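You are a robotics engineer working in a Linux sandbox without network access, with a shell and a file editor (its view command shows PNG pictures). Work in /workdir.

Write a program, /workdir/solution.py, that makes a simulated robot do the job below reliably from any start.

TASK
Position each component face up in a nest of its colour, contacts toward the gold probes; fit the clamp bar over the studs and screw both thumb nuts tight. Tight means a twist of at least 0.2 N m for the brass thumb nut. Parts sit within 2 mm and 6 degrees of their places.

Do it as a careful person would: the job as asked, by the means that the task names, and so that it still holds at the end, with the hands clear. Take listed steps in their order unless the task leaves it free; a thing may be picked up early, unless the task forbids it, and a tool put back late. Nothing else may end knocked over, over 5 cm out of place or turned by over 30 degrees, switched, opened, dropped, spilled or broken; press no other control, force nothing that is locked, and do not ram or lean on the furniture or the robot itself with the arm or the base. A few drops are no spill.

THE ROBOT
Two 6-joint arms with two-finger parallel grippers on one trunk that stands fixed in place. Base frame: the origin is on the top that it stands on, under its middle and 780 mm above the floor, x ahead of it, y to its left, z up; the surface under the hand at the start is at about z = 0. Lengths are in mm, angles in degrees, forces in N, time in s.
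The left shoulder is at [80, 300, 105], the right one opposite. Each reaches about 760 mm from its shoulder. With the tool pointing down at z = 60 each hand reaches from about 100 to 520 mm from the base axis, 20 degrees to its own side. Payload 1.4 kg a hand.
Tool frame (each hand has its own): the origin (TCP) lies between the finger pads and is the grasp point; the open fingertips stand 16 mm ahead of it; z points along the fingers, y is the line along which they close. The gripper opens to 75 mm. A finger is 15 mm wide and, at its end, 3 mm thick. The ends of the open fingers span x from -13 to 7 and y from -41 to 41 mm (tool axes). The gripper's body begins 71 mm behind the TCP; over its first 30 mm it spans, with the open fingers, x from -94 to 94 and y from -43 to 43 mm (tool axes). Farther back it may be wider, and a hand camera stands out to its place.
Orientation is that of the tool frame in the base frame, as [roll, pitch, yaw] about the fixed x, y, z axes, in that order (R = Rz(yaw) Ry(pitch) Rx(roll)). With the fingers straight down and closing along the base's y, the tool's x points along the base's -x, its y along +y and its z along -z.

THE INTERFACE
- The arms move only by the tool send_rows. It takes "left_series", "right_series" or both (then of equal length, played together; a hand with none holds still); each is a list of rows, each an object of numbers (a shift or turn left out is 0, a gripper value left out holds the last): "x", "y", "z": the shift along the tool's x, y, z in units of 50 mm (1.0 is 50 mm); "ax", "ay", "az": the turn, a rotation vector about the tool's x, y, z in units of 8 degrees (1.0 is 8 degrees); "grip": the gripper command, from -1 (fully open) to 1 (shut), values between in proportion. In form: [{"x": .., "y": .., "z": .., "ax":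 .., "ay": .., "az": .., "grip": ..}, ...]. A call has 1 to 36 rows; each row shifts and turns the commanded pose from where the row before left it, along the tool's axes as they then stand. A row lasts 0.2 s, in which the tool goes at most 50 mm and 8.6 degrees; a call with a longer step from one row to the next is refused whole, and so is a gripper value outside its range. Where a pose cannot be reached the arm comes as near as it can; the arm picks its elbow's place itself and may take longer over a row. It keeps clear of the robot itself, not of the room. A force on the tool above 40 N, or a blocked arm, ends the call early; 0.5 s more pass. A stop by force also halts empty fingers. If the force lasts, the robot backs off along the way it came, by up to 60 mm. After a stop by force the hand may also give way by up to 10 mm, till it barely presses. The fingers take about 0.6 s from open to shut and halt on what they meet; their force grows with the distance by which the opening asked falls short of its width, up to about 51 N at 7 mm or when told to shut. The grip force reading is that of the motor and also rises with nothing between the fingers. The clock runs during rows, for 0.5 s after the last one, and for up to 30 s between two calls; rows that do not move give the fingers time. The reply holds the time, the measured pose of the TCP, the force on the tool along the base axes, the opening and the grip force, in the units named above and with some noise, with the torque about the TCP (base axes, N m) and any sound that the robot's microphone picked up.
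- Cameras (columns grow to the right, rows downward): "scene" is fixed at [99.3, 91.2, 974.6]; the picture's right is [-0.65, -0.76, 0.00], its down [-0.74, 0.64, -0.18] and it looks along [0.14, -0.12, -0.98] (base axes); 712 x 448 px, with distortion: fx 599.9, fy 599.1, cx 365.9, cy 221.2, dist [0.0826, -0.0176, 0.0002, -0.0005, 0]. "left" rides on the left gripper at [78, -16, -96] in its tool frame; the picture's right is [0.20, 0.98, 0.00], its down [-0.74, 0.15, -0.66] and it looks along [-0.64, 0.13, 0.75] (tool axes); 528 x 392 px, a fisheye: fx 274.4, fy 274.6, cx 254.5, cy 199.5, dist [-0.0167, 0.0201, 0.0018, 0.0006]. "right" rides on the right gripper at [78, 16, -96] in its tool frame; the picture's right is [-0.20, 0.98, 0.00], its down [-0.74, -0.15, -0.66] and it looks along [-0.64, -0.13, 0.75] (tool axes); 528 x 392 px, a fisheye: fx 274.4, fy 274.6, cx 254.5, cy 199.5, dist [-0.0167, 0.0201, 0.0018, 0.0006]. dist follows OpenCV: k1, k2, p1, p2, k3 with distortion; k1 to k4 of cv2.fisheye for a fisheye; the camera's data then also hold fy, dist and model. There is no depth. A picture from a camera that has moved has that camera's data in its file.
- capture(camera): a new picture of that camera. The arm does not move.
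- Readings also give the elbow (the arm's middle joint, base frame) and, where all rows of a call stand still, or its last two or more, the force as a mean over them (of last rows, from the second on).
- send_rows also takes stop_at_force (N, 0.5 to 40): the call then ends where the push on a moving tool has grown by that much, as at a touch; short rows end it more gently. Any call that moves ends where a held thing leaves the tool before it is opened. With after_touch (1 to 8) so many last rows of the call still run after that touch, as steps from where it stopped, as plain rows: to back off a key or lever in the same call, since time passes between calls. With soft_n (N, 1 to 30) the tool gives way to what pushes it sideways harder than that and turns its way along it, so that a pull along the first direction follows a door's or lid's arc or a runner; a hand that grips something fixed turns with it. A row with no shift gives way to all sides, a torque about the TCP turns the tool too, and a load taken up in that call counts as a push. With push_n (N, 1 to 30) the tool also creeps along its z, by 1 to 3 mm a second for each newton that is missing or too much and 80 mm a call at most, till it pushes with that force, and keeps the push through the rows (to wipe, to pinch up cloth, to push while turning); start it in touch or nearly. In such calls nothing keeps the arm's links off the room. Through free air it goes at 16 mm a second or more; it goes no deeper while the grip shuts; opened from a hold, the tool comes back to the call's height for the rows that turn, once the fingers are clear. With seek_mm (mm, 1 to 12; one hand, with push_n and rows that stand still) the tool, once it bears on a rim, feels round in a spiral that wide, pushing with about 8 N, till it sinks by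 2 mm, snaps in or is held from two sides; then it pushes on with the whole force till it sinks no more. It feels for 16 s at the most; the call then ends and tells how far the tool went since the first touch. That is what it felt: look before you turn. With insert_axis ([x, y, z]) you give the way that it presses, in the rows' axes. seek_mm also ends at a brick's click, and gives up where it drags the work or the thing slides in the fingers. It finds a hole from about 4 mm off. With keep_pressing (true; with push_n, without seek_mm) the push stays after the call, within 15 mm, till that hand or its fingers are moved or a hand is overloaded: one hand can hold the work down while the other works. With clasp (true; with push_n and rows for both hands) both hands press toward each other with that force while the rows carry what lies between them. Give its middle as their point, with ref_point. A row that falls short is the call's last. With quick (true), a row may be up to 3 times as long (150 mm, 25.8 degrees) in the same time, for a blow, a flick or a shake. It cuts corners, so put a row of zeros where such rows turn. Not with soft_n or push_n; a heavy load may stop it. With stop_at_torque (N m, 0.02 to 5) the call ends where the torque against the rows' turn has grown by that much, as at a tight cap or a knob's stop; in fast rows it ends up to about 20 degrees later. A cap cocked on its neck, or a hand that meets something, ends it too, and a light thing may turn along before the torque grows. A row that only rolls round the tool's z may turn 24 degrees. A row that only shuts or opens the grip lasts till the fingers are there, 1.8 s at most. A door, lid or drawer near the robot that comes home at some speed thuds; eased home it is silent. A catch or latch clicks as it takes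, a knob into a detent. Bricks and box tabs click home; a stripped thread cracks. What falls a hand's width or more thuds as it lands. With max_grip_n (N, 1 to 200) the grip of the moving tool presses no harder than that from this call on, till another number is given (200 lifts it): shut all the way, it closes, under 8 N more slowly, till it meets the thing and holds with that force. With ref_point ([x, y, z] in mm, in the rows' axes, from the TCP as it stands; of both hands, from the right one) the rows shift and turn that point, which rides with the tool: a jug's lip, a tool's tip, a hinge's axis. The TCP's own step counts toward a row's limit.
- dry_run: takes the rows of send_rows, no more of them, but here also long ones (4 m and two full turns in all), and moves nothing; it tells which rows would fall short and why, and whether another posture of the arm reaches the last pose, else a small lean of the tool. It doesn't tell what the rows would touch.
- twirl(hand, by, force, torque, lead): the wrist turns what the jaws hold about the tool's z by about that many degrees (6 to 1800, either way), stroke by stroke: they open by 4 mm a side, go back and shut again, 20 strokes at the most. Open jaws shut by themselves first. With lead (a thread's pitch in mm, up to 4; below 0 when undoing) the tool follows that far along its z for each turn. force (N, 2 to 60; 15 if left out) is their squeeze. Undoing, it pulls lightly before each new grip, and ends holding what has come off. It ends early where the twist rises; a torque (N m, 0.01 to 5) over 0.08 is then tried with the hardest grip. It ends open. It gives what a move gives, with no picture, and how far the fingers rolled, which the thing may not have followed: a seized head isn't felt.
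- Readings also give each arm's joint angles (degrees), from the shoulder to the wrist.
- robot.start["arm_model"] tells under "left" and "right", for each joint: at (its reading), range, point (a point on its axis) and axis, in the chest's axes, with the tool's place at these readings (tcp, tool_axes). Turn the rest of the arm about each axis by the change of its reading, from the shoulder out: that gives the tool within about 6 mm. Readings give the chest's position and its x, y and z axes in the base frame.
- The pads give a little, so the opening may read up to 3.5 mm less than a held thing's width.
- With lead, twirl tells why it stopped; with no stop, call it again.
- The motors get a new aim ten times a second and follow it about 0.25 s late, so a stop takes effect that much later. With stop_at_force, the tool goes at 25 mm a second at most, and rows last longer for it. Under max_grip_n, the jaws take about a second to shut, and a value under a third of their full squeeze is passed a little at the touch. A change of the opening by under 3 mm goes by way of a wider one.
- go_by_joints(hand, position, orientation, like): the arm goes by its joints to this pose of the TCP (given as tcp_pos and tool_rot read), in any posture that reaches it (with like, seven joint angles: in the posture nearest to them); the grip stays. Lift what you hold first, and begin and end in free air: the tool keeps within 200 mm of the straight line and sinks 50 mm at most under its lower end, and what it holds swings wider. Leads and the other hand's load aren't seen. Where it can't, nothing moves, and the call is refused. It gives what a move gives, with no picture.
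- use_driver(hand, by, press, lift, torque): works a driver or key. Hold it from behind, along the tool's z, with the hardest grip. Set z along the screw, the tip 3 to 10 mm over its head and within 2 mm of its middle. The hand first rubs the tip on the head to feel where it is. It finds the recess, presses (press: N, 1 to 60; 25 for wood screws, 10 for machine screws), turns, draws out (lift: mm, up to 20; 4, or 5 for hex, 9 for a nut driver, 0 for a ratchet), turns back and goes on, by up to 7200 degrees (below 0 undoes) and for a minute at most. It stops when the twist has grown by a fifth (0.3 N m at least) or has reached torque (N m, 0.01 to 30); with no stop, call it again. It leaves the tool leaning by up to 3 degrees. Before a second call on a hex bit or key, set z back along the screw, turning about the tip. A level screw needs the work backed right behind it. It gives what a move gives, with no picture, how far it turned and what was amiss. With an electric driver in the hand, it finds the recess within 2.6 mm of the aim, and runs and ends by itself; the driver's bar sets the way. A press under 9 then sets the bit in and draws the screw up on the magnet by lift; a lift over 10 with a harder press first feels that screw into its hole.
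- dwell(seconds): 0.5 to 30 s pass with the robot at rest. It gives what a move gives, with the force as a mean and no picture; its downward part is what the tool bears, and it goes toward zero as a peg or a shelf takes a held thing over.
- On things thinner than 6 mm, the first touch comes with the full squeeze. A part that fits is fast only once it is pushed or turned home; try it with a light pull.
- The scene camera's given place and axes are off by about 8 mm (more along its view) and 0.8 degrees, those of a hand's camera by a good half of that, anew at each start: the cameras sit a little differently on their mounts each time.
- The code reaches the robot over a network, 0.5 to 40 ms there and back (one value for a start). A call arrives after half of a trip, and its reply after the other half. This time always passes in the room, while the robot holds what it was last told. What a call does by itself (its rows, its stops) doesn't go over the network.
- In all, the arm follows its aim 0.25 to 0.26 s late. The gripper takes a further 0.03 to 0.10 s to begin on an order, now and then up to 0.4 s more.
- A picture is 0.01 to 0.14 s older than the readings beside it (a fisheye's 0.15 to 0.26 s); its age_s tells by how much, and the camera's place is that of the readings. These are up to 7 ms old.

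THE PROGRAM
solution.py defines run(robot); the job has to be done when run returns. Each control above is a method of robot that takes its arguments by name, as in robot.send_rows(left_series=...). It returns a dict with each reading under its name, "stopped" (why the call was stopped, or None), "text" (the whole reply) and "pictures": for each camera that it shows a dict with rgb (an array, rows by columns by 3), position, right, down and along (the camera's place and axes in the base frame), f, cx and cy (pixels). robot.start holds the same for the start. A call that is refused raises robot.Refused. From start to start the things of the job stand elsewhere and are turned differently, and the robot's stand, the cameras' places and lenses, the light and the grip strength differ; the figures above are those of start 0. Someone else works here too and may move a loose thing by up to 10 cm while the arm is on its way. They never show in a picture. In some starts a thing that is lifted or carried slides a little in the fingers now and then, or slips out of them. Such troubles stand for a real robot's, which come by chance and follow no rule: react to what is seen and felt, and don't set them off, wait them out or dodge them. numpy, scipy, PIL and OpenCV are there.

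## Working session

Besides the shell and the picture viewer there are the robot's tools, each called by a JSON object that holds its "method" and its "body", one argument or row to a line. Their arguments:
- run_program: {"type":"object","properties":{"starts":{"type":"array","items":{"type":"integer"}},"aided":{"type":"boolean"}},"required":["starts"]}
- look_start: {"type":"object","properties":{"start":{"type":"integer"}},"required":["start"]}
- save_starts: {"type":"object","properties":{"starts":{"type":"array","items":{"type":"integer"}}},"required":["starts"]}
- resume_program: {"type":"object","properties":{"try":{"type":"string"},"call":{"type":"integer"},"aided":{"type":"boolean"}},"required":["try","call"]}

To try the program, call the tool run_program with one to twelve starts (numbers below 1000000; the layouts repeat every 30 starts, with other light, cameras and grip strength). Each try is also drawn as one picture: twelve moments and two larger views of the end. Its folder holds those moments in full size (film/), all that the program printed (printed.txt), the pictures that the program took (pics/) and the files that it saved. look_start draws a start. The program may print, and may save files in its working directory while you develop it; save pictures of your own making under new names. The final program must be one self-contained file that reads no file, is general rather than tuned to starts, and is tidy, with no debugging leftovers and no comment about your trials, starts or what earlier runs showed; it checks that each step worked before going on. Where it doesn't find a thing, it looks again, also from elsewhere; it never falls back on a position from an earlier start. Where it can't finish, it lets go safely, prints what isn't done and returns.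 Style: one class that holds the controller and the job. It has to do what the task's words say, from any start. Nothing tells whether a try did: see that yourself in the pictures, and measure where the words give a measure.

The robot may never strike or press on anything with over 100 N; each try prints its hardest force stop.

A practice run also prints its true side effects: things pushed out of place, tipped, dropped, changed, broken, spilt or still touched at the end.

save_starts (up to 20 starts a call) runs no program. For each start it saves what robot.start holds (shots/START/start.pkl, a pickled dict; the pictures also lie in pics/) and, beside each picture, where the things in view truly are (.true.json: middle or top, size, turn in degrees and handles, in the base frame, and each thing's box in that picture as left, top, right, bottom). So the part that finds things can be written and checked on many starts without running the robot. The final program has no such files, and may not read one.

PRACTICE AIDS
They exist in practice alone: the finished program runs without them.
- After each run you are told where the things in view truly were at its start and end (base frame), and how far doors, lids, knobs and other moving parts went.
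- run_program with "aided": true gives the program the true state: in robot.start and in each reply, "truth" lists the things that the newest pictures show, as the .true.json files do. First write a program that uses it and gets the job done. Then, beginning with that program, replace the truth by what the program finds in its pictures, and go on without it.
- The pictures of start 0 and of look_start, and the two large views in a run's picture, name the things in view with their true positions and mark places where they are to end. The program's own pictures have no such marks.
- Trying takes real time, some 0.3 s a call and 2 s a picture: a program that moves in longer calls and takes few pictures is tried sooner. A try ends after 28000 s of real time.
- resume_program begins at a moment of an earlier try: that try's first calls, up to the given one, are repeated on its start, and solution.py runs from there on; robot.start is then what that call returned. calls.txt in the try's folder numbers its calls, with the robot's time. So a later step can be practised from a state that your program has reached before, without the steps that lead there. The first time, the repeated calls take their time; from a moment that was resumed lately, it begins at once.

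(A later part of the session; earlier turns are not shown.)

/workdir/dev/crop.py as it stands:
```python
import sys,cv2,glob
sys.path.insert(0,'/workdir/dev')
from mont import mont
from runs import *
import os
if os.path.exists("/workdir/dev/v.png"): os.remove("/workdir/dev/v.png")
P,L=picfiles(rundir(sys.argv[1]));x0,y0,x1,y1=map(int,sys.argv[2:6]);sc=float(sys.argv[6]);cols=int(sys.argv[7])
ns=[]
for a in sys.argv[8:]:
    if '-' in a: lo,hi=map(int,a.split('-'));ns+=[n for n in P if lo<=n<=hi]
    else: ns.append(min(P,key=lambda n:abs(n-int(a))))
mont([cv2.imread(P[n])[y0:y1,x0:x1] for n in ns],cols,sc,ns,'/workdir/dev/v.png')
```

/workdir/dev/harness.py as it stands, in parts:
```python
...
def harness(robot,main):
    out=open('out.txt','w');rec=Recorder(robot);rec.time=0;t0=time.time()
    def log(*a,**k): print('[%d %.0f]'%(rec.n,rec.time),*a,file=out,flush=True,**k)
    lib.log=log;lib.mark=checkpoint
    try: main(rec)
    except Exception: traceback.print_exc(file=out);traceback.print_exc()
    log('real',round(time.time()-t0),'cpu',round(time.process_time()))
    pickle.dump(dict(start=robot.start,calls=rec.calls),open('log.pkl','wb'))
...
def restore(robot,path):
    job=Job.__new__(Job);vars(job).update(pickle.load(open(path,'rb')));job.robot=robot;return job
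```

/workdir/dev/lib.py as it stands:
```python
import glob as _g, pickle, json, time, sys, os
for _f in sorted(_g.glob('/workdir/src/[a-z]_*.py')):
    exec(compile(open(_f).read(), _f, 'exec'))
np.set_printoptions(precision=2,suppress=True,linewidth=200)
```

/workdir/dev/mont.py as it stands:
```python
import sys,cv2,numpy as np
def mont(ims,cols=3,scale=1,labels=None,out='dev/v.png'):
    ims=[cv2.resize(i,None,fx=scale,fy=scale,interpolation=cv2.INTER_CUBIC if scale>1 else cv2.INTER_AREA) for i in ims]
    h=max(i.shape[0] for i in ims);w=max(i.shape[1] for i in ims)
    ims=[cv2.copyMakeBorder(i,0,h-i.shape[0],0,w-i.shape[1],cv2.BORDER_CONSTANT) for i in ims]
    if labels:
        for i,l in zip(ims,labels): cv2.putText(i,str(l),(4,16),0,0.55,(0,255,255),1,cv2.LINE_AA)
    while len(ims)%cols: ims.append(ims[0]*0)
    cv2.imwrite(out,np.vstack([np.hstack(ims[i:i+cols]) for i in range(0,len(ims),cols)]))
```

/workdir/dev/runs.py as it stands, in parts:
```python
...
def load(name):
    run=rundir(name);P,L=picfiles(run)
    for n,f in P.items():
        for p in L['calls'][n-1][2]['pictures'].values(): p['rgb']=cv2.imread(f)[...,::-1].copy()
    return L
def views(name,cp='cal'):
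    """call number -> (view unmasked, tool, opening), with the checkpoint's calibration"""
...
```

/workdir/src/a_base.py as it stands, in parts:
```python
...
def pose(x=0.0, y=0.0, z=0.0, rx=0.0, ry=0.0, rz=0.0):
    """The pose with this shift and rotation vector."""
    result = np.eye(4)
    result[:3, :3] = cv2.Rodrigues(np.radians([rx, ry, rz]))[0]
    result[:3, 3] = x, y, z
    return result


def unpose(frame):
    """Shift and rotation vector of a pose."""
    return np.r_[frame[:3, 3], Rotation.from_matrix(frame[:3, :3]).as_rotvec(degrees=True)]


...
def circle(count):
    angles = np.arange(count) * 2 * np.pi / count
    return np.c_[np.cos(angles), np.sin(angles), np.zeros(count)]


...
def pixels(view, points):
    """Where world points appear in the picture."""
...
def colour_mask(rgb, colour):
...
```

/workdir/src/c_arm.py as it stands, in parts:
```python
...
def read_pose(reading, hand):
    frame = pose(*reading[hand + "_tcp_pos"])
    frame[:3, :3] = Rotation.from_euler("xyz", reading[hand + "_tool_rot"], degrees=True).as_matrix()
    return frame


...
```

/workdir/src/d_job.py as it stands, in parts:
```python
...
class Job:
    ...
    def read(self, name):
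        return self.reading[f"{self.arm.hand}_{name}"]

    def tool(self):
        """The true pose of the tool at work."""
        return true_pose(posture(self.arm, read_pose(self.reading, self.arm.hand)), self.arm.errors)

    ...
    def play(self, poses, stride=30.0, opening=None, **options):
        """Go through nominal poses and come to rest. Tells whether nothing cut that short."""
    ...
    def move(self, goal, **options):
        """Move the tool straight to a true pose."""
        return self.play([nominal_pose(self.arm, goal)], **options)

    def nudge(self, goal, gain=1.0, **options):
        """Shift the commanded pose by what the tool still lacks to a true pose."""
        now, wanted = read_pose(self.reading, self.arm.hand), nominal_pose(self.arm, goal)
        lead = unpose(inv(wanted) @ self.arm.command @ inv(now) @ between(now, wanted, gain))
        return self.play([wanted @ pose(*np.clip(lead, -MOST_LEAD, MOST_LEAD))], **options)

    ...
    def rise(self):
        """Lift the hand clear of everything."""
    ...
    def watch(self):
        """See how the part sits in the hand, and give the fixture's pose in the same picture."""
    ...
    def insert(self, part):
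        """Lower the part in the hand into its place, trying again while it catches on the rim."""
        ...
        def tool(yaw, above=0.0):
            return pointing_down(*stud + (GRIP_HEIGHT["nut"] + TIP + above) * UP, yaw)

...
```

```bash
cd /workdir && cat > dev/lg <<'E'
#!/bin/sh
# lg RUN lo hi [exclude]
awk -F'[][ ]' -v a=$2 -v b=$3 '$2>=a && $2<=b' /workdir/runs/$1/out.txt | grep -v "${4:-zzzz}" | cut -c1-${W:-150}
E
chmod +x dev/lg; dev/lg 018_start6 23 113 "cal\|cand\|plan"
```

```text
[23 27] mount [ 75.79 -17.29 -96.72 -34.5  -27.92  74.25] 0.8923076923076924
[23 27] errors left 8 [-2.46 -1.41  0.    0.03 -0.02 -0.05  0.58 -0.03  0.51 -0.3   1.09  2.27  0.    0.04  0.02  0.12  0.25  0.16 -0.64  0.06  0.18  
[25 33]   lookout [215.84 200.2    2.44] left
[28 33]   chosen ('l', 180, 0, 0, 0, 32, 0.09, 20, 32)
[30 36]   pick 20.0 [ 216.68  203.23   -0.15    2.64   -0.67 -179.39] 0.97 [ -3.68  -3.73 -72.62  -0.64   1.4   -0.48]
[32 37]   pick 6.0 [ 215.61  202.48    0.76    0.7    -0.33 -179.79] 0.97 [ -1.63   1.18 -19.88  -0.31   0.38  -0.86]
[34 38]   pick 0.0 [ 215.57  201.89    0.29    1.38    0.73 -179.8 ] 0.96 [-0.27  1.98 -6.41  0.35  1.13 -0.17]
[35 40]    settle [-0.24  0.43 -0.47  0.2  -0.04  0.12]
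[36 41]   width 23.2 22.3
[39 46]    in hand [ 0.6  -0.04  1.36  0.05  1.09 -0.03] [ 0.1  -0.2   0.07 -0.    0.    0.03] 0.971 23.2
[39 46]    fixture [-1.14  0.58 -0.58  0.23  0.06 -0.22] 0.98 217
[41 47]    in hand [0.01 0.08 0.71 0.05 1.84 0.09] [0.03 0.   0.04 0.   0.   0.08] 0.969 23.2
[41 47]    fixture [-0.8   0.57 -0.75  0.09  0.02 -0.09] 0.99 226
[42 48]     at [ 0.25  1.11  9.2   0.06 -0.04 -0.27] [-0.1, -0.9, -0.1]
[43 48]    in hand [ 0.07  0.1   0.83  0.    1.87 -0.07] [ 0.02  0.01  0.05 -0.    0.    0.02] 0.968 23.2
[43 48]    fixture [-1.64  0.67 -0.57 -0.01  0.02 -0.27] 0.97 220
[44 50]     at [-0.89 -0.44  6.18  0.06 -0.24 -0.07] [-0.4, -0.3, 0.8]
[45 51]     at [ 1.04  0.13  2.92  0.16 -0.34 -0.07] [1.2, -0.8, 0.7]
[46 52]     at [ 0.49  0.21  0.21  0.07 -0.04 -0.07] [2.0, -0.8, 4.0]
[46 52]     at [ 0.49  0.21  0.21  0.07 -0.04 -0.07] [2.0, -0.8, 4.0]
[47 52]    in hand [ 1.32  0.28  2.26  0.09 -0.22 -0.19] [ 1.32  0.28  2.26  0.09 -0.22 -0.19] 0.974 23.2
[47 52]    fixture [-1.33  0.24 -0.54 -0.04  0.06 -0.16] 0.91 203
[47 52]     at [ 2.14  0.76  2.49  0.12 -0.3  -0.37] [2.0, -0.8, 4.0]
[47 52]   RETRY insert
[49 53]    in hand [-0.64 -0.09 -0.75  0.21  1.2  -0.06] [ 0.06  0.03 -0.03  0.    0.    0.06] 0.964 23.2
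[49 53]    fixture [-1.37  0.67 -0.24  0.1   0.07 -0.12] 0.96 216
[50 54]     at [-1.34 -0.04 11.33 -0.08  0.25  0.06] [-0.3, -0.4, -0.4]
[51 54]    in hand [-1.05 -0.17 -1.13  0.25  1.51  0.12] [-0.07  0.05 -0.06  0.    0.    0.15] 0.964 23.2
[51 54]    fixture [-1.11  0.3  -0.29 -0.02 -0.   -0.07] 0.99 224
[52 56]     at [-1.97 -0.12  8.8  -0.09  0.44  0.16] [1.2, -0.4, 0.5]
[53 57]     at [ 0.09  0.39  6.05 -0.01  0.14  0.15] [0.3, 1.3, 0.4]
[54 58]     at [-0.57 -0.17  2.24  0.01  0.33  0.05] [0.5, -0.5, 5.1]
[54 58]   WIGGLE 2.0
[55 60]     at [-0.64 -0.04  2.23  0.01  0.43 -0.14] [0.7, -0.1, 4.2]
[55 60]   WIGGLE 3.5
[57 62]    in hand [ 0.05 -0.08  0.16  0.14  0.04 -0.18] [-0.04 -0.12  0.    0.    0.   -0.05] 0.97 23.2
[57 62]    fixture [-0.68  0.58 -0.8   0.04  0.07 -0.1 ] 0.95 213
[57 62]     at [-0.87  0.18  2.78 -0.06  0.49 -0.17] [0.5, 0.8, 4.4]
[57 62]   RETRY insert
[59 64]    in hand [-1.04 -0.12 -1.19  0.2   1.85  0.02] [ 0.05  0.1  -0.06  0.    0.    0.1 ] 0.962 23.2
[59 64]    fixture [-1.28  0.9  -0.19  0.07  0.01 -0.16] 0.98 223
[60 65]     at [-1.4  -0.52 10.64  0.08  0.12  0.29] [0.8, -1.1, 0.7]
[61 65]    in hand [-1.18 -0.22 -1.2   0.1   1.91 -0.04] [-0.06 -0.01 -0.05  0.    0.    0.09] 0.964 23.2
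[61 65]    fixture [-0.42  0.62 -0.29  0.06  0.04  0.03] 0.99 226
[62 66]     at [-0.69  0.23  8.22  0.07  0.21  0.08] [1.2, -1.5, 0.3]
[63 67]     at [ 0.28  0.42  3.96 -0.23  0.12 -0.31] [1.0, -0.9, 2.1]
[64 68]     at [ 0.02 -0.4   2.35 -0.13  0.21 -0.11] [-1.0, 1.2, 3.0]
[64 68]   WIGGLE 2.0
[65 70]     at [-0.13 -0.11  2.36 -0.14  0.02 -0.11] [-0.1, 0.6, 3.0]
[65 70]   WIGGLE 3.5
[67 73]    in hand [-0.17 -0.06 -0.08  0.09  0.35 -0.28] [-0.05 -0.06 -0.01  0.    0.   -0.1 ] 0.967 23.2
[67 73]    fixture [-0.37  0.79 -0.65  0.06  0.05  0.  ] 0.96 215
[67 73]     at [-0.04 -0.52  2.71 -0.05  0.21  0.11] [-0.5, 0.0, 3.5]
[67 73]   RETRY insert
[69 74]    in hand [-1.   -0.17 -1.17  0.08  1.59 -0.1 ] [ 0.03  0.03 -0.05  0.    0.    0.05] 0.965 23.2
[69 74]    fixture [-1.14  0.93 -0.31  0.09  0.14 -0.04] 0.97 223
[70 75]     at [-1.41 -0.4  10.83 -0.13  0.34 -0.1 ] [-1.2, 2.5, -0.9]
[71 75]    in hand [-0.91 -0.17 -0.97  0.13  1.47 -0.03] [-0.03  0.01 -0.05  0.    0.    0.07] 0.961 23.2
[71 75]    fixture [-1.77  0.95 -0.18  0.1   0.13 -0.06] 1.0 229
[72 76]     at [-0.23  0.12  7.58 -0.13  0.16 -0.02] [-0.6, 0.2, -0.9]
[73 78]     at [-0.55 -0.32  6.67 -0.22  0.36 -0.02] [0.3, 0.1, -0.1]
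[74 79]     at [-0.28  0.23 -0.4  -0.04  0.05 -0.02] [0.3, 0.5, 2.7]
[74 79]     at [-0.28  0.23 -0.4  -0.04  0.05 -0.02] [0.3, 0.5, 2.7]
[75 79]    in hand [ 0.71  0.1   1.07  0.06 -0.72 -0.34] [-0.07 -0.06  0.04 -0.   -0.   -0.14] 0.971 23.2
[75 79]    fixture [-1.64  0.63 -0.83  0.    0.1  -0.13] 0.94 209
[75 79]     at [-0.02  0.31  0.3  -0.01 -0.04 -0.09] [0.3, 0.5, 2.7]
[78 82]    fixture [-1.22  1.17 -0.08  0.16  0.12 -0.1 ] 0.98 237
[78 82]   check red component [ 0.    0.41 -0.56  0.56  0.79 -0.15] 0.96
[78 82] CHECKPOINT s78
[78 82] FIT blue component
[78 82]   scene guesses [([655.0, 256.0], 0.0), ([268.0, 165.0], 0.83), ([221.0, 289.0], 0.73)]
[81 85]   lookout [267.78 164.99   2.37] left
[84 85]   chosen ('l', 180, 0, 0, 0, 32, 0.11, 20, 29)
[86 88]   pick 20.0 [267.68 164.74   0.79  -1.38   1.71 116.49] 0.96 [ -3.31   0.93 -70.75  -0.55   1.94  -0.16]
[88 90]   pick 6.0 [267.83 164.65   0.76  -0.83   1.45 116.86] 0.96 [  0.41  -1.52 -21.58  -0.58   0.94   0.5 ]
[90 91]   pick 0.0 [267.39 164.66   0.53  -1.09   0.62 116.8 ] 0.98 [-2.1   0.24 -6.51 -0.09  0.84  0.23]
[91 92]    settle [ 0.69 -0.54 -0.41 -0.03 -0.1   0.13]
[92 94]   width 23.2 21.2
[95 98]    in hand [ 0.87 -0.01  1.52  0.01  0.51 -0.2 ] [ 0.12 -0.26  0.06 -0.    0.   -0.06] 0.949 23.2
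[95 98]    fixture [-1.12 -0.67  0.78 -0.06 -0.04 -0.02] 0.95 214
[97 99]    in hand [-0.23  0.08  0.22 -0.08  1.85 -0.24] [ 0.06  0.07  0.02 -0.    0.   -0.08] 0.957 23.2
[97 99]    fixture [-1.31 -0.76  0.71 -0.15 -0.03 -0.12] 0.95 212
[98 100]     at [ 1.17  0.46  8.09 -0.01 -0.33 -0.19] [1.2, -0.9, 0.4]
[99 100]    in hand [-0.51  0.01 -0.04 -0.1   2.08 -0.16] [-0.01  0.03  0.01 -0.    0.   -0.07] 0.956 23.2
[99 100]    fixture [-1.95  0.02 -0.36  0.17  0.04 -0.17] 0.93 204
[100 102]     at [-0.58 -0.16  7.48 -0.08  0.1  -0.1 ] [0.2, -0.3, 0.5]
[101 103]     at [-0.29 -0.15  5.38 -0.09 -0.09  0.3 ] [0.6, -0.8, 1.3]
[102 104]     at [ 0.35  0.12  1.7  -0.08  0.11  0.1 ] [0.6, -1.6, 4.8]
[102 104]   WIGGLE 2.0
[103 106]     at [ 0.41  0.17  1.7  -0.07  0.4   0.  ] [0.3, 0.1, 2.0]
[103 106]   WIGGLE 3.5
[105 108]    in hand [ 1.2   0.26  2.06 -0.06 -0.04 -0.07] [-0.01  0.02  0.04 -0.    0.    0.03] 0.953 23.2
[105 108]    fixture [-1.27 -0.5   0.89 -0.14  0.02  0.04] 0.9 190
[105 108]     at [ 0.97  0.71  0.64 -0.26 -0.1  -0.28] [0.1, -0.9, 3.9]
[108 111]    fixture [-0.79 -0.28  1.12 -0.04  0.03 -0.05] 0.92 210
[108 111]   check blue component [ 1.37  0.21 -0.22  0.02 -5.12  1.48] 0.93
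[111 115]    fixture [-1.5  -1.78  0.91 -0.1   0.15 -0.18] 0.87 223
[111 115]   check blue component [ 2.58  0.62  1.44  0.43 -6.13  1.82] 0.94
[113 118]    fixture [ 0.41 -0.37  0.23  0.03  0.03  0.16] 0.96 185
[113 118]   check blue component [ 1.98  0.06  0.07  1.47 -4.95  0.77] 0.95
[113 118] TROUBLE seating a blue component the blue component does not sit in its place
```

```bash
cd /workdir && python3 dev/crop.py 018_start6 180 100 340 230 2.4 4 34-78 && cp dev/v.png dev/v1.png
```

```text
(no output)
```

View /workdir/dev/v1.png

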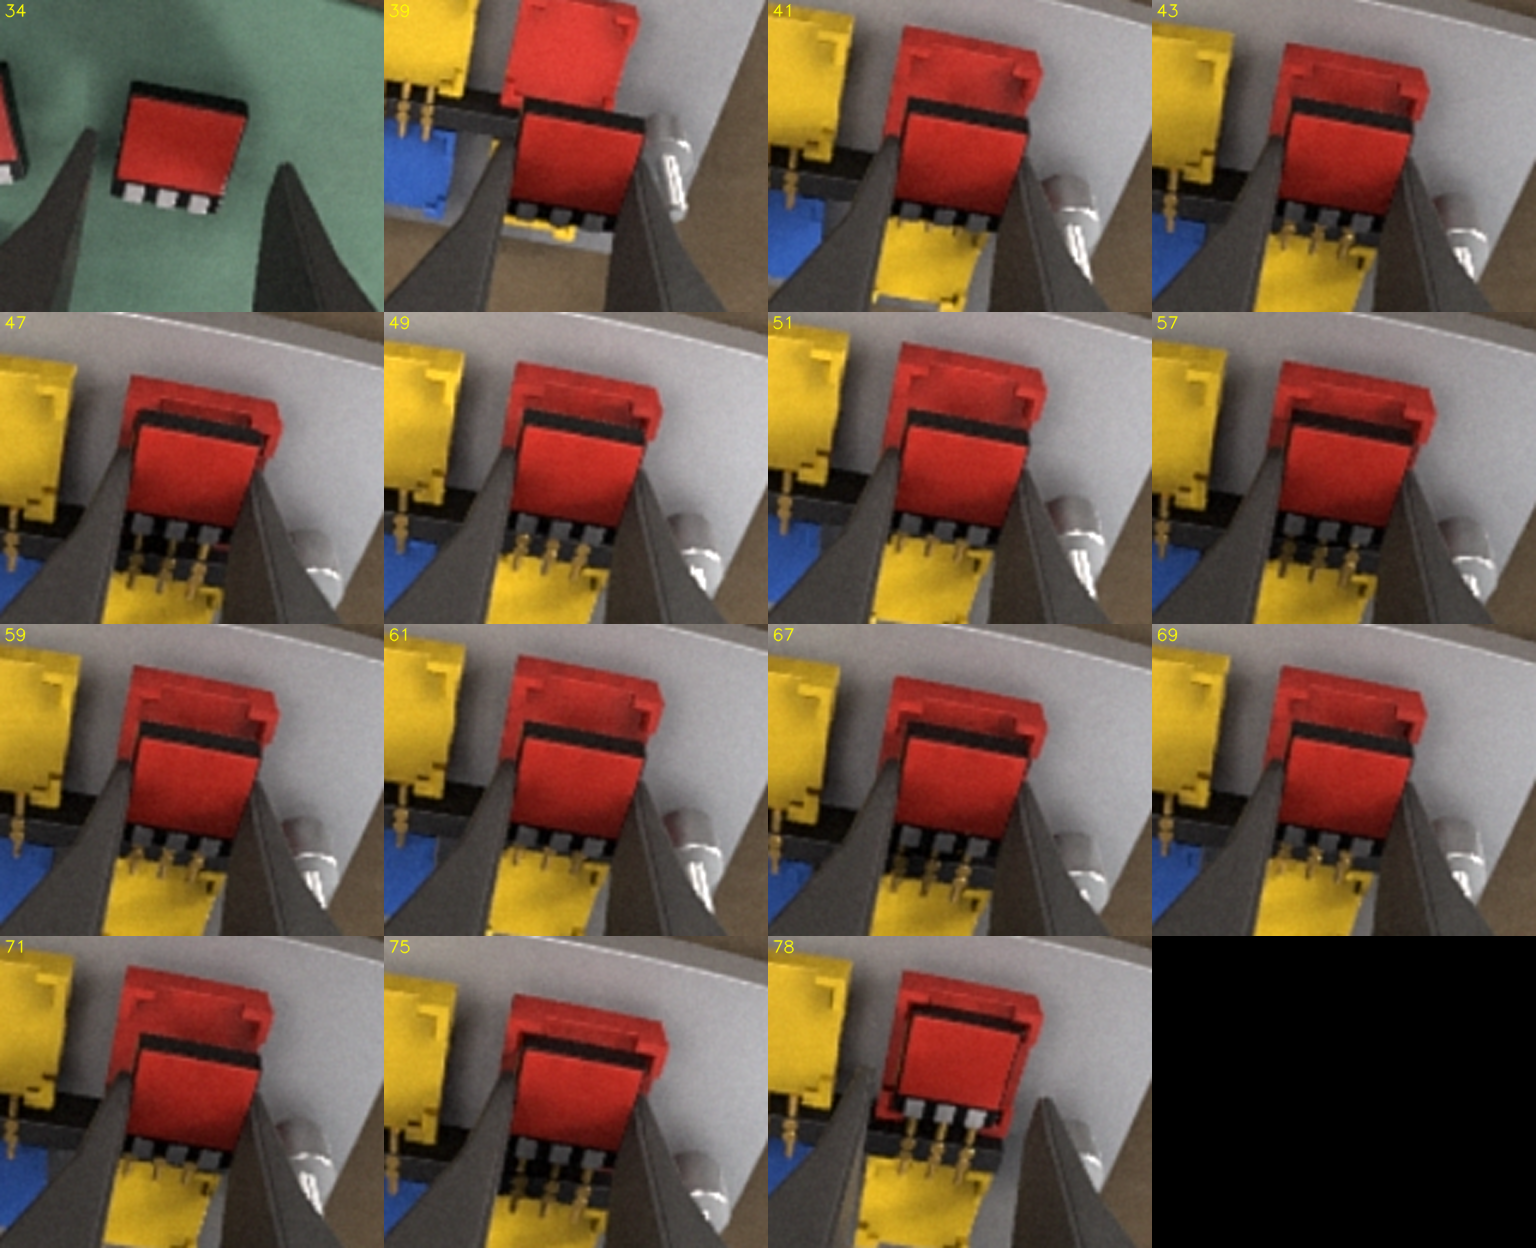

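```bash
cd /workdir && dev/lg 018_start6 203 223 "cal\|cand"; dev/lg 018_start6 403 449 "cal\|dry"; python3 dev/crop.py 018_start6 0 0 528 392 1 3 205-222 405-425 && cp dev/v.png dev/v1.png
```

```text
[203 214]    fixture [-1.8   0.52  0.39 -0.    0.07 -0.05] 0.93 174
[203 214]   check yellow component [-0.46  0.26 -0.56  0.65  0.64 -1.09] 0.95
[203 214] CHECKPOINT s203
[203 214] FIT yellow component
[203 214]   scene guesses [([651.0, 204.0], 0.0), ([238.0, 343.0], 0.0)]
[207 221] scene [218.04  33.18   0.     0.     0.    25.45]
[207 221]   scene guesses [([650.0, 204.0], 0.0), ([239.0, 344.0], 0.0)]
[209 224]   lookout [238.83 344.21   1.79] left
[210 224]   plan [('l', 0, 0, 0, 0, 28, 0.06, 20, 20), ('l', 0, -15, 0, 0, 35, 0.08, None, -13), ('l', 0, 15, 0, 0, 19, 0.43, None, -65)]
[211 224]   chosen ('l', 0, 0, 0, 0, 28, 0.06, 20, 20)
[213 226]   pick 20.0 [236.22 342.04   0.44 -16.25  -2.46 -11.72] 0.96 [ -6.52 -22.36 -78.93  -0.62   0.81   0.55]
[215 228]   pick 6.0 [236.42 341.56   0.63 -15.58  -2.24 -11.55] 0.97 [ -0.47   0.25 -23.1    0.38  -0.4    0.59]
[217 229]   pick 0.0 [236.49 340.97  -0.15 -15.39  -1.88 -12.16] 0.97 [  1.82  -1.   -18.62   0.38  -0.62  -1.27]
[218 230]    settle [  0.98   0.27 -13.79  -1.62  -0.08  -0.94]
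[219 231]    settle [  1.59   0.55 -12.27  -1.08   0.26  -0.5 ]
[220 232]    settle [  1.92   0.65 -13.16  -0.56   0.68  -0.19]
[222 236]   width 0.0 9.4
[223 238] TROUBLE seating a yellow component it is not in the fingers
[403 431]    fixture [-1.2   0.45  0.17 -0.11 -0.18 -0.21] 0.88 118
[403 431]   check clamp bar [-1.65 -0.45  0.03 -0.38 -1.25 -0.08] 0.79
[403 431] CHECKPOINT s403
[403 431] FIT thumb nut
[403 431]   scene guesses [([581.0, -99.0], 0.04), ([648.0, 201.0], 0.55), ([340.0, 139.0], 0.82), ([315.0, 322.0], 0.81)]
[406 435]   lookout [340.3  139.25   1.62] left
[406 435]    cand [333.73 148.45   5.46  52.35 -29.88 111.43] 0.96
[406 435]    cand [ 315.92  317.81   23.26 -130.21  -98.33  -27.83] 0.92
[422 435]   plan [('l', 180, -70, 0, 0, 48, 0.11, None, -20), ('r', 0, 30, 0, 0, 7, 0.23, None, -37), ('l', 180, -30, 0, 0, 4, 0.29, None, -41), ('r',
[423 435]   chosen ('l', 180, -70, 0, 0, 48, 0.11, None, -20)
[425 442]   pick 25.5 [340.12 141.03  -8.45  27.08  44.88 -54.96] 0.7 [-19.89  -0.36 -81.05   0.88   0.54  -0.46]
[425 442] TROUBLE tightening a thumb nut it is no longer where it was seen
[428 447] scene [218.46  32.56   0.     0.     0.    22.98]
[428 447] FIT thumb nut
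[430 451]   lookout [333.73 148.45   5.46] left
[430 451]    cand [333.99 147.6    6.37  53.64 -30.25 111.57] 0.97
[430 451]    cand [319.84 325.51   0.01   8.89  -8.88  89.73] 0.93
[430 451]    cand [ 203.19   57.75   20.63 -110.5   -21.49 -119.14] 0.76
[430 451]    cand [334.42 147.42   5.49  26.05  45.64 -55.42] 0.97
[446 451]   plan [('l', 0, -70, 0, 0, 48, 0.05, None, -12), ('r', 180, 30, 0, 0, 8, 0.17, None, -28), ('l', 0, -30, 0, 0, 4, 0.24, None, -34), ('r', 0
[447 451]   chosen ('l', 0, -70, 0, 0, 48, 0.05, None, -12)
[449 458]   pick 25.5 [337.46 143.19  -4.57  26.66  46.18 -55.  ] 0.73 [-21.16  -2.57 -76.44   0.32  -0.33   0.45]
[449 458] TROUBLE tightening a thumb nut it is no longer where it was seen
```

View /workdir/dev/v1.png

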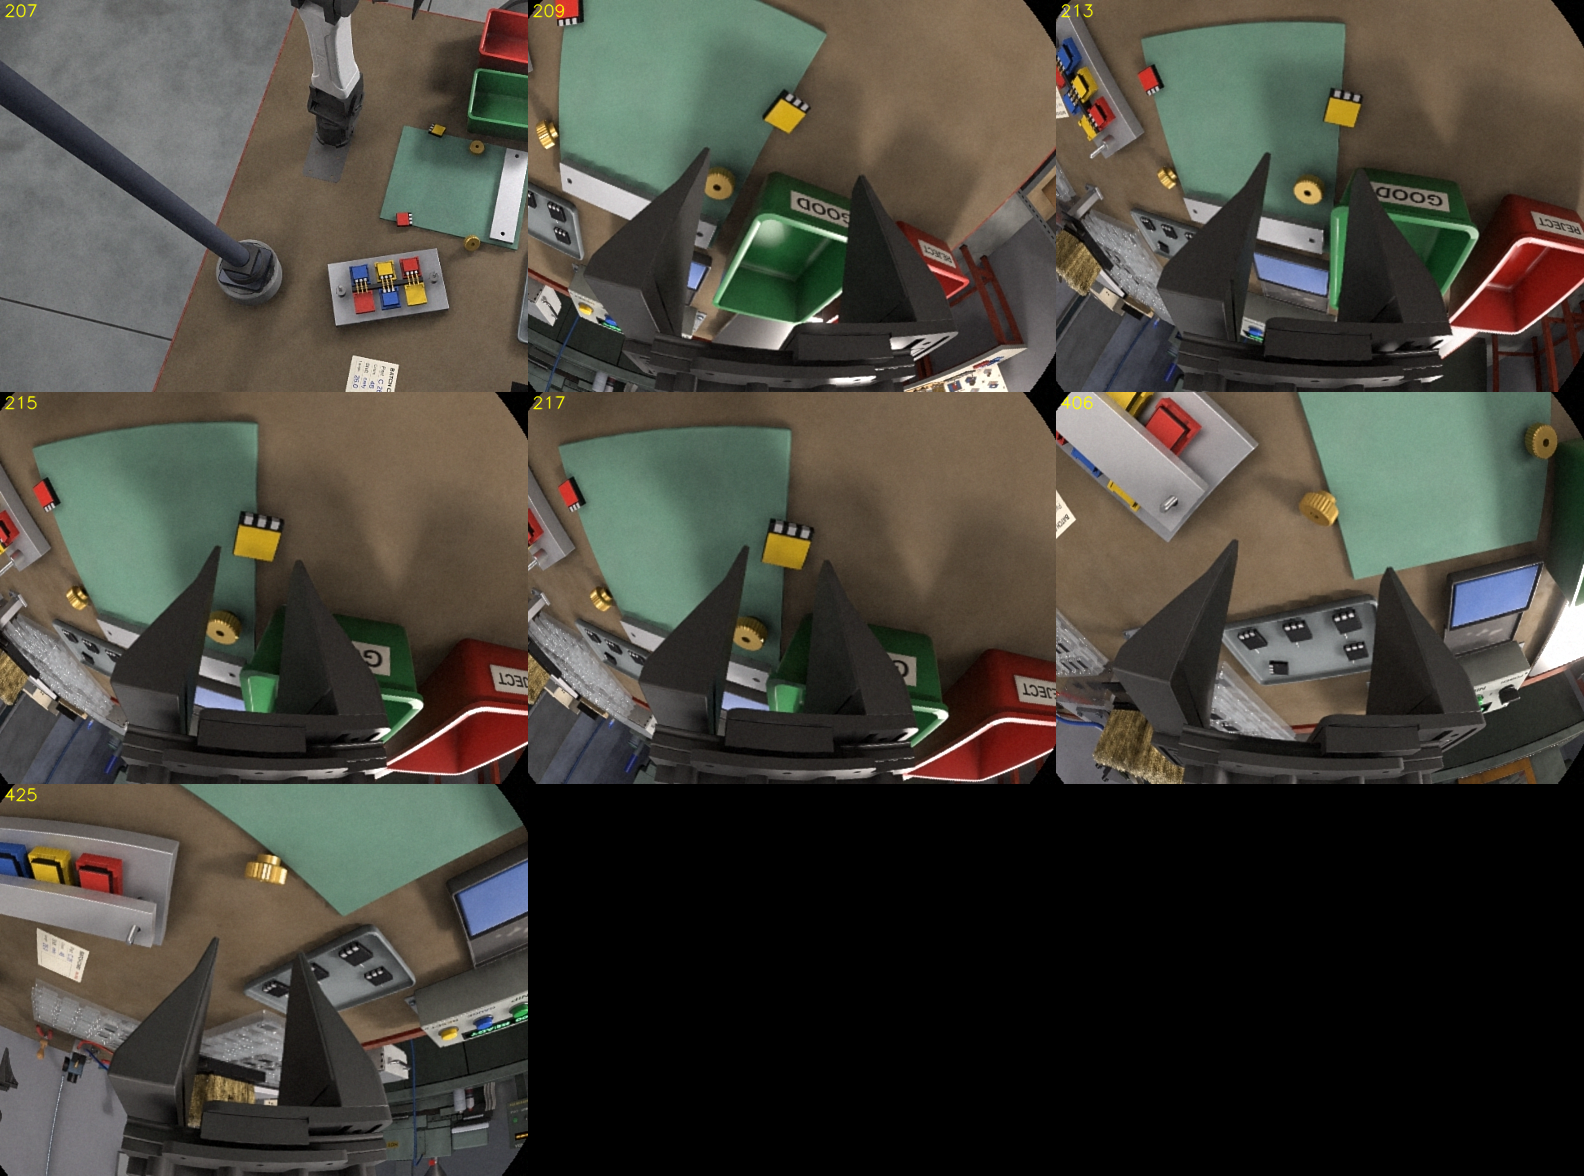

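```bash
cd /workdir && cat > dev/t1.py <<'E'
import sys;sys.path.insert(0,'/workdir/dev')
from lib import *
import runs
from mont import mont
L=runs.load('018_start6')
for n in (212,214,216,218,219,220,221):
    m,kw,r=L['calls'][n-1]
    print(n,m,r['left_tcp_pos'],r['left_tool_rot'],r['left_ft_force'],r['left_ft_torque'],r['left_joint angles'],[l for l in r['text'].split('\n') if not l.startswith(('left_','right_','chest','time'))][:3])
print([ (t) for t in L['start']['truth'] if 'bin' in str(t)])
j,V=runs.views('018_start6');ims=[]
for n in (406,425,449,473,499):
    n=min(V,key=lambda k:abs(k-n));v=V[n].view
    c=pixels(v,np.array([340,145,12.])).round().astype(int);sl=np.s_[c[1]-35:c[1]+35,c[0]-35:c[0]+35]
    ims+=[(v.rgb[sl][...,::-1].clip(0,1)*255).astype(np.uint8),cv2.cvtColor(colour_mask(v.rgb,'brass')[sl]*255,cv2.COLOR_GRAY2BGR)]
mont(ims,4,4,list(range(len(ims))),'/workdir/dev/v.png')
E
python3 dev/t1.py
```

```text
212 send_rows [241.8, 349.4, 101.3] [-164.4, 5.0, 166.6] [2.0, -0.2, 0.2] [0.06, -0.02, 0.01] [-21.3, -5.8, 0.0, 116.3, 74.6, 74.4, -36.1] ["left joints allow a turn about the tool's z of: [80.0, -170.0]"]
214 send_rows [242.3, 355.5, 41.3] [-164.1, 5.9, 167.0] [-0.3, -0.8, 0.2] [0.01, 0.0, -0.02] [-23.1, -2.4, 0.0, 127.0, 60.2, 73.8, -37.6] ["left joints allow a turn about the tool's z of: [80.0, -170.0]"]
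216 send_rows [240.2, 352.8, 36.4] [-164.1, 5.3, 168.2] [-0.6, 2.2, 9.7] [0.24, -0.48, 0.12] [-22.7, -2.4, 0.0, 128.3, 59.0, 74.0, -36.0] ["left joints allow a turn about the tool's z of: [80.0, -170.0]"]
218 send_rows [240.0, 353.0, 33.5] [-166.1, 4.8, 167.7] [-4.2, 1.9, 22.6] [0.61, -1.26, 0.23] [-21.4, -3.0, 0.0, 129.3, 57.6, 75.9, -34.8] ["left joints allow a turn about the tool's z of: [80.0, -170.0]"]
219 send_rows [239.5, 353.0, 31.9] [-165.6, 4.6, 167.2] [-6.0, 0.3, 21.0] [0.65, -1.13, 0.24] [-21.6, -2.4, 0.0, 129.3, 57.6, 75.6, -35.6] ["left joints allow a turn about the tool's z of: [80.0, -170.0]"]
220 send_rows [239.2, 353.4, 32.7] [-165.1, 4.3, 166.8] [-5.2, 1.2, 21.5] [0.65, -1.11, 0.24] [-21.7, -1.8, 0.0, 128.7, 58.3, 75.4, -36.2] ["left joints allow a turn about the tool's z of: [80.0, -170.0]"]
221 send_rows [239.9, 353.3, 33.2] [-165.1, 4.7, 166.7] [-4.8, 0.9, 21.1] [0.67, -1.11, 0.29] [-21.7, -2.0, 0.0, 128.7, 58.3, 75.2, -36.3] ["left joints allow a turn about the tool's z of: [80.0, -170.0]"]
[]
```

View /workdir/dev/v.png

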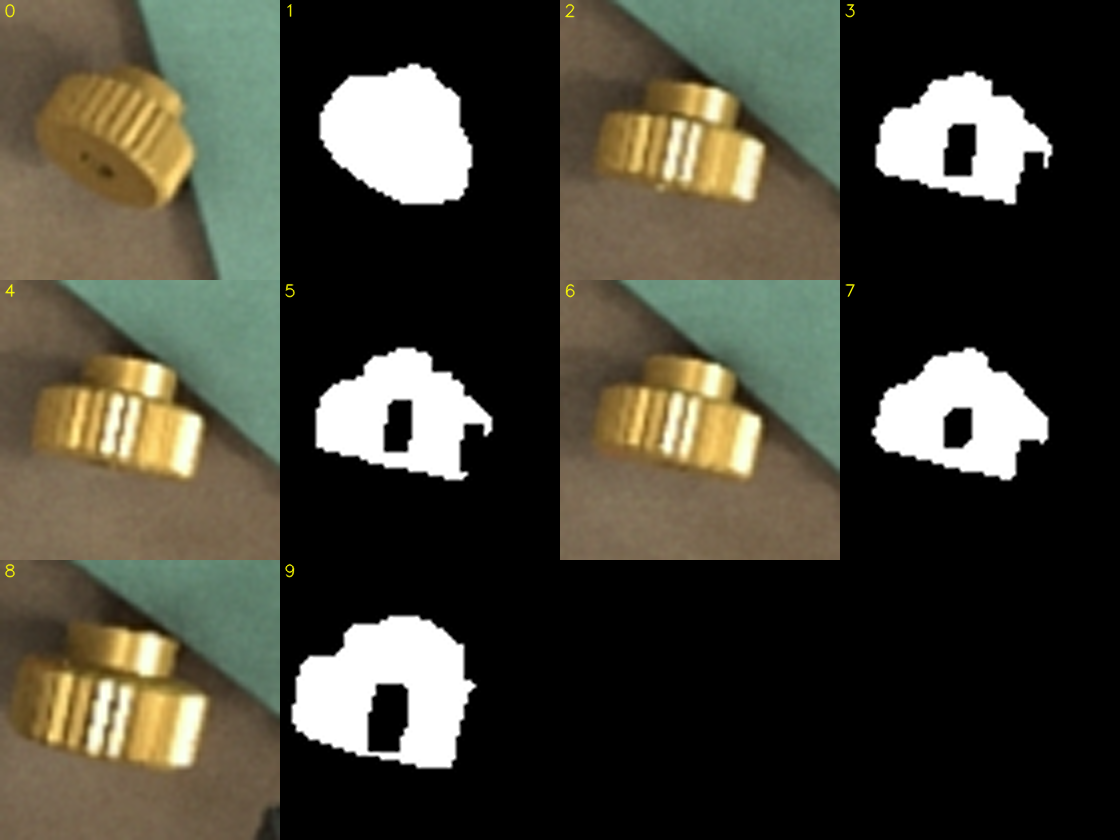

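```bash
cd /workdir && cat > dev/t1.py <<'E'
import sys;sys.path.insert(0,'/workdir/dev')
from lib import *
import runs
L=runs.load('018_start4')
for n,(m,kw,r) in enumerate(L['calls'],1):
    if m=='send_rows' and isinstance(r,dict):
      for h in('left','right'):
        if norm(r[h+'_ft_force'])>9 or r['stopped'] and h+'_series' in kw: print(n,h,r[h+'_tcp_pos'],r[h+'_tool_rot'],r[h+'_ft_force'],r[h+'_ft_torque'],r['stopped'])
for t in L['start']['truth']: print(str(t)[:230])
E
python3 dev/t1.py; ls runs/018_start4/film; python3 dev/crop.py 018_start4 0 0 712 448 1.1 2 7 193 197 483
```

```text
194 right [394.0, -264.7, 140.4] [-152.3, -3.8, -173.5] [1.2, 0.1, 4.1] [0.29, -0.21, -0.09] stopped in row 17 (right hand): the force on the tool passed its limit at 47 N (the readings are from after the stop); the commanded pose is now the measured one
482 right [398.5, -221.9, 121.8] [-162.4, -2.3, -173.3] [0.3, -1.6, 3.2] [0.2, -0.34, -0.2] stopped in row 17 (right hand): the force on the tool passed its limit at 42 N (the readings are from after the stop); the commanded pose is now the measured one
{'name': 'test fixture', 'centre': [345.0, -103.0, 28.0], 'size': [184.0, 104.0, 57.0], 'yaw': 92.0, 'tilt': 0, 'foot_top_z': [0.0, 57.0]}
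{'name': 'red component', 'centre': [222.0, 182.0, 7.0], 'size': [24.0, 26.0, 6.0], 'yaw': 116.0, 'tilt': 0, 'foot_top_z': [4.0, 11.0]}
{'name': 'blue component', 'centre': [214.0, 348.0, 3.0], 'size': [24.0, 26.0, 6.0], 'yaw': -134.0, 'tilt': 0, 'foot_top_z': [0.0, 7.0]}
{'name': 'yellow component', 'centre': [361.0, 49.0, 3.0], 'size': [24.0, 26.0, 6.0], 'yaw': 23.0, 'tilt': 0, 'foot_top_z': [0.0, 7.0]}
{'name': 'blue component', 'centre': [272.0, 140.0, 7.0], 'size': [24.0, 26.0, 6.0], 'yaw': -102.0, 'tilt': 0, 'foot_top_z': [4.0, 11.0]}
{'name': 'yellow component', 'centre': [253.0, 257.0, 7.0], 'size': [24.0, 26.0, 6.0], 'yaw': -146.0, 'tilt': 0, 'foot_top_z': [4.0, 11.0]}
{'name': 'red component', 'centre': [308.0, 40.0, 3.0], 'size': [24.0, 26.0, 6.0], 'yaw': -100.0, 'tilt': 0, 'foot_top_z': [0.0, 7.0]}
{'name': 'clamp bar', 'centre': [390.0, 198.0, 9.0], 'size': [176.0, 40.0, 10.0], 'yaw': -90.0, 'tilt': 0, 'foot_top_z': [4.0, 14.0]}
{'name': 'brass thumb nut', 'centre': [306.0, 261.0, 13.0], 'size': [26.0, 26.0, 17.0], 'yaw': -65.0, 'tilt': 0, 'foot_top_z': [4.0, 21.0]}
{'name': 'brass thumb nut', 'centre': [343.0, 207.0, 13.0], 'size': [26.0, 26.0, 17.0], 'yaw': 88.0, 'tilt': 0, 'foot_top_z': [4.0, 21.0]}
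{'name': 'finished component', 'centre': [401.0, -325.0, 27.0], 'size': [24.0, 26.0, 6.0], 'yaw': -90.0, 'tilt': 0, 'foot_top_z': [24.0, 30.0]}
{'name': 'finished component', 'centre': [358.0, -325.0, 27.0], 'size': [24.0, 26.0, 6.0], 'yaw': -89.0, 'tilt': 0, 'foot_top_z': [24.0, 30.0]}
{'name': 'finished component', 'centre': [444.0, -324.0, 27.0], 'size': [24.0, 26.0, 6.0], 'yaw': -90.0, 'tilt': 0, 'foot_top_z': [24.0, 30.0]}
{'name': 'finished component', 'centre': [401.0, -358.0, 27.0], 'size': [24.0, 26.0, 6.0], 'yaw': -89.0, 'tilt': 0, 'foot_top_z': [24.0, 30.0]}
{'name': 'good bin', 'centre': [360.0, 360.0, 30.0], 'size': [100.0, 150.0, 60.0], 'yaw': -88.0, 'tilt': 0, 'foot_top_z': [0.0, 60.0]}
{'name': 'finished component', 'centre': [444.0, -357.0, 27.0], 'size': [24.0, 26.0, 6.0], 'yaw': -89.0, 'tilt': 0, 'foot_top_z': [24.0, 30.0]}
00_0s.png
01_32s.png
02_77s.png
03_111s.png
04_158s.png
05_209s.png
06_285s.png
07_397s.png
08_543s.png
09_611s.png
10_675s.png
11_699s.png
```

View /workdir/dev/v.png

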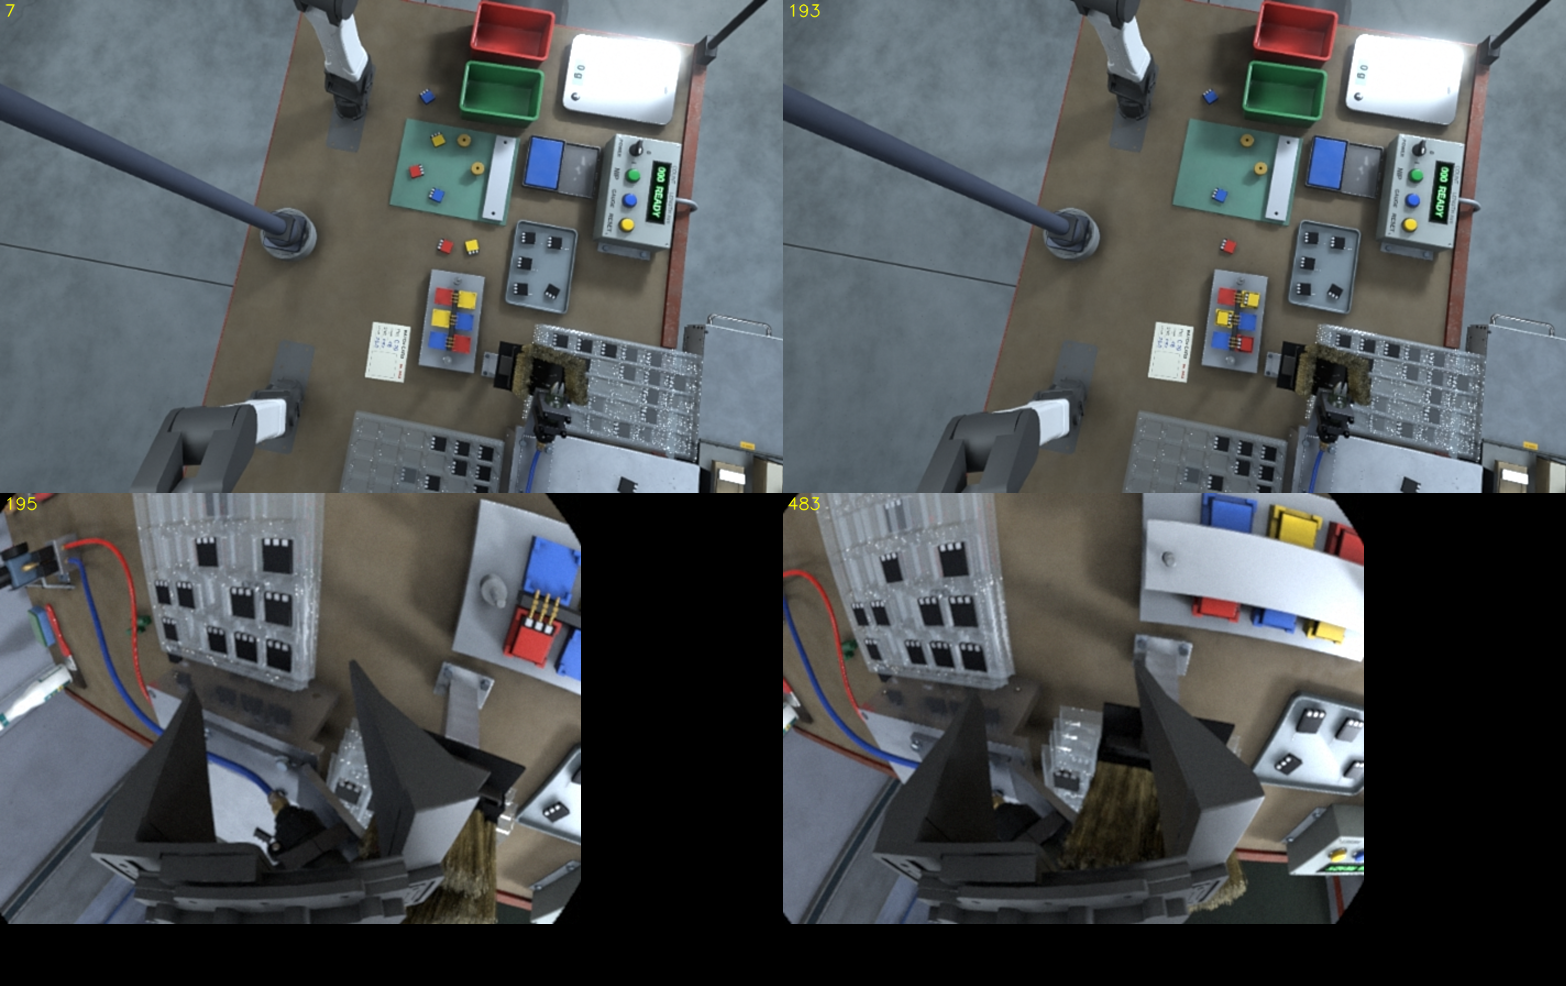

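View /workdir/runs/018_start4/film.png

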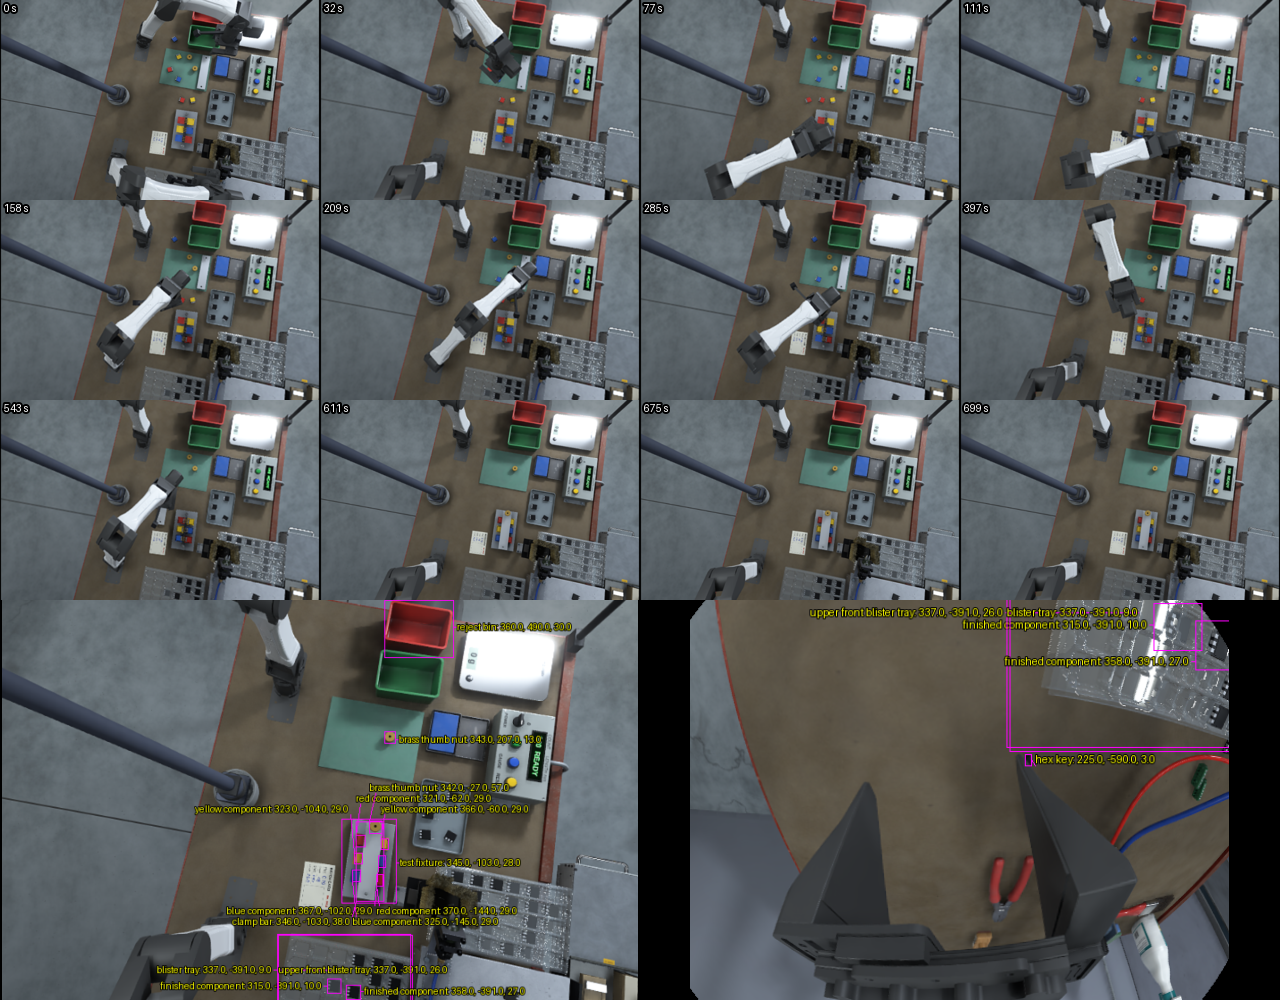

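```bash
cd /workdir && cat > solution.py <<'E'
import sys
sys.path.insert(0,'/workdir/dev')
from harness import *
def main(robot):
    log=lib.log
    j=restore(robot,'/workdir/runs/018_start6/cp_s78.pkl');j.reading=robot.start
    part=j.fitted.pop();j.held=part;arm=j.arm
    arm.command=read_pose(j.reading,arm.hand);arm.in_step=False
    j.rise()
    fx=[j.fixture]
    def goal(z,x=0,y=0): return fx[0]@part.place@pose(x,y,z)@inv(part.in_hand)
    def at(): return unpose(inv(fx[0]@part.place)@j.tool()@part.in_hand)[:3]
    j.move(goal(13));j.nudge(goal(8));fx[0]=j.watch();j.nudge(goal(6));fx[0]=j.watch()
    for name in ('light','mid','line'):
        for x,y in ((-3,0),(-2,0),(2,0),(3,0),(0,2),(-2,-2),(2.5,1.5),(0,0)):
            j.move(goal(13,x,y));j.nudge(goal(8,x,y));j.nudge(goal(6,x,y));j.nudge(goal(4.7,x,y),0.7)
            out=[at()]
            j.nudge(goal(-3.2,*out[0][:2]),stride=4);out.append(at());f=j.read('ft_force')[2]
            centre=arm.command
            for r in (4,7):
                up={'light':3.5,'mid':1.5,'line':3.5}[name]
                pts=circle(8)*r if name!='line' else np.array([[1,0,0],[-1,0,0],[0,0,0],[0,1,0],[0,-1,0]])*r
                j.play([pose(*p+up*UP)@centre if name!='line' else centre@pose(*p-up*UP) for p in [0*UP,*pts,0*UP]]+[centre],stride=4);out.append(at())
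            log('T',name,x,y,*out,f)
            j.watch()
def run(robot): harness(robot,main)
E
sed -n 40,46p runs/018_start6/calls.txt
```

```text
40 47.1 s send_rows
41 47.1 s capture
42 48.4 s send_rows
43 48.4 s capture
44 49.7 s send_rows
45 50.7 s send_rows
46 51.8 s send_rows
```

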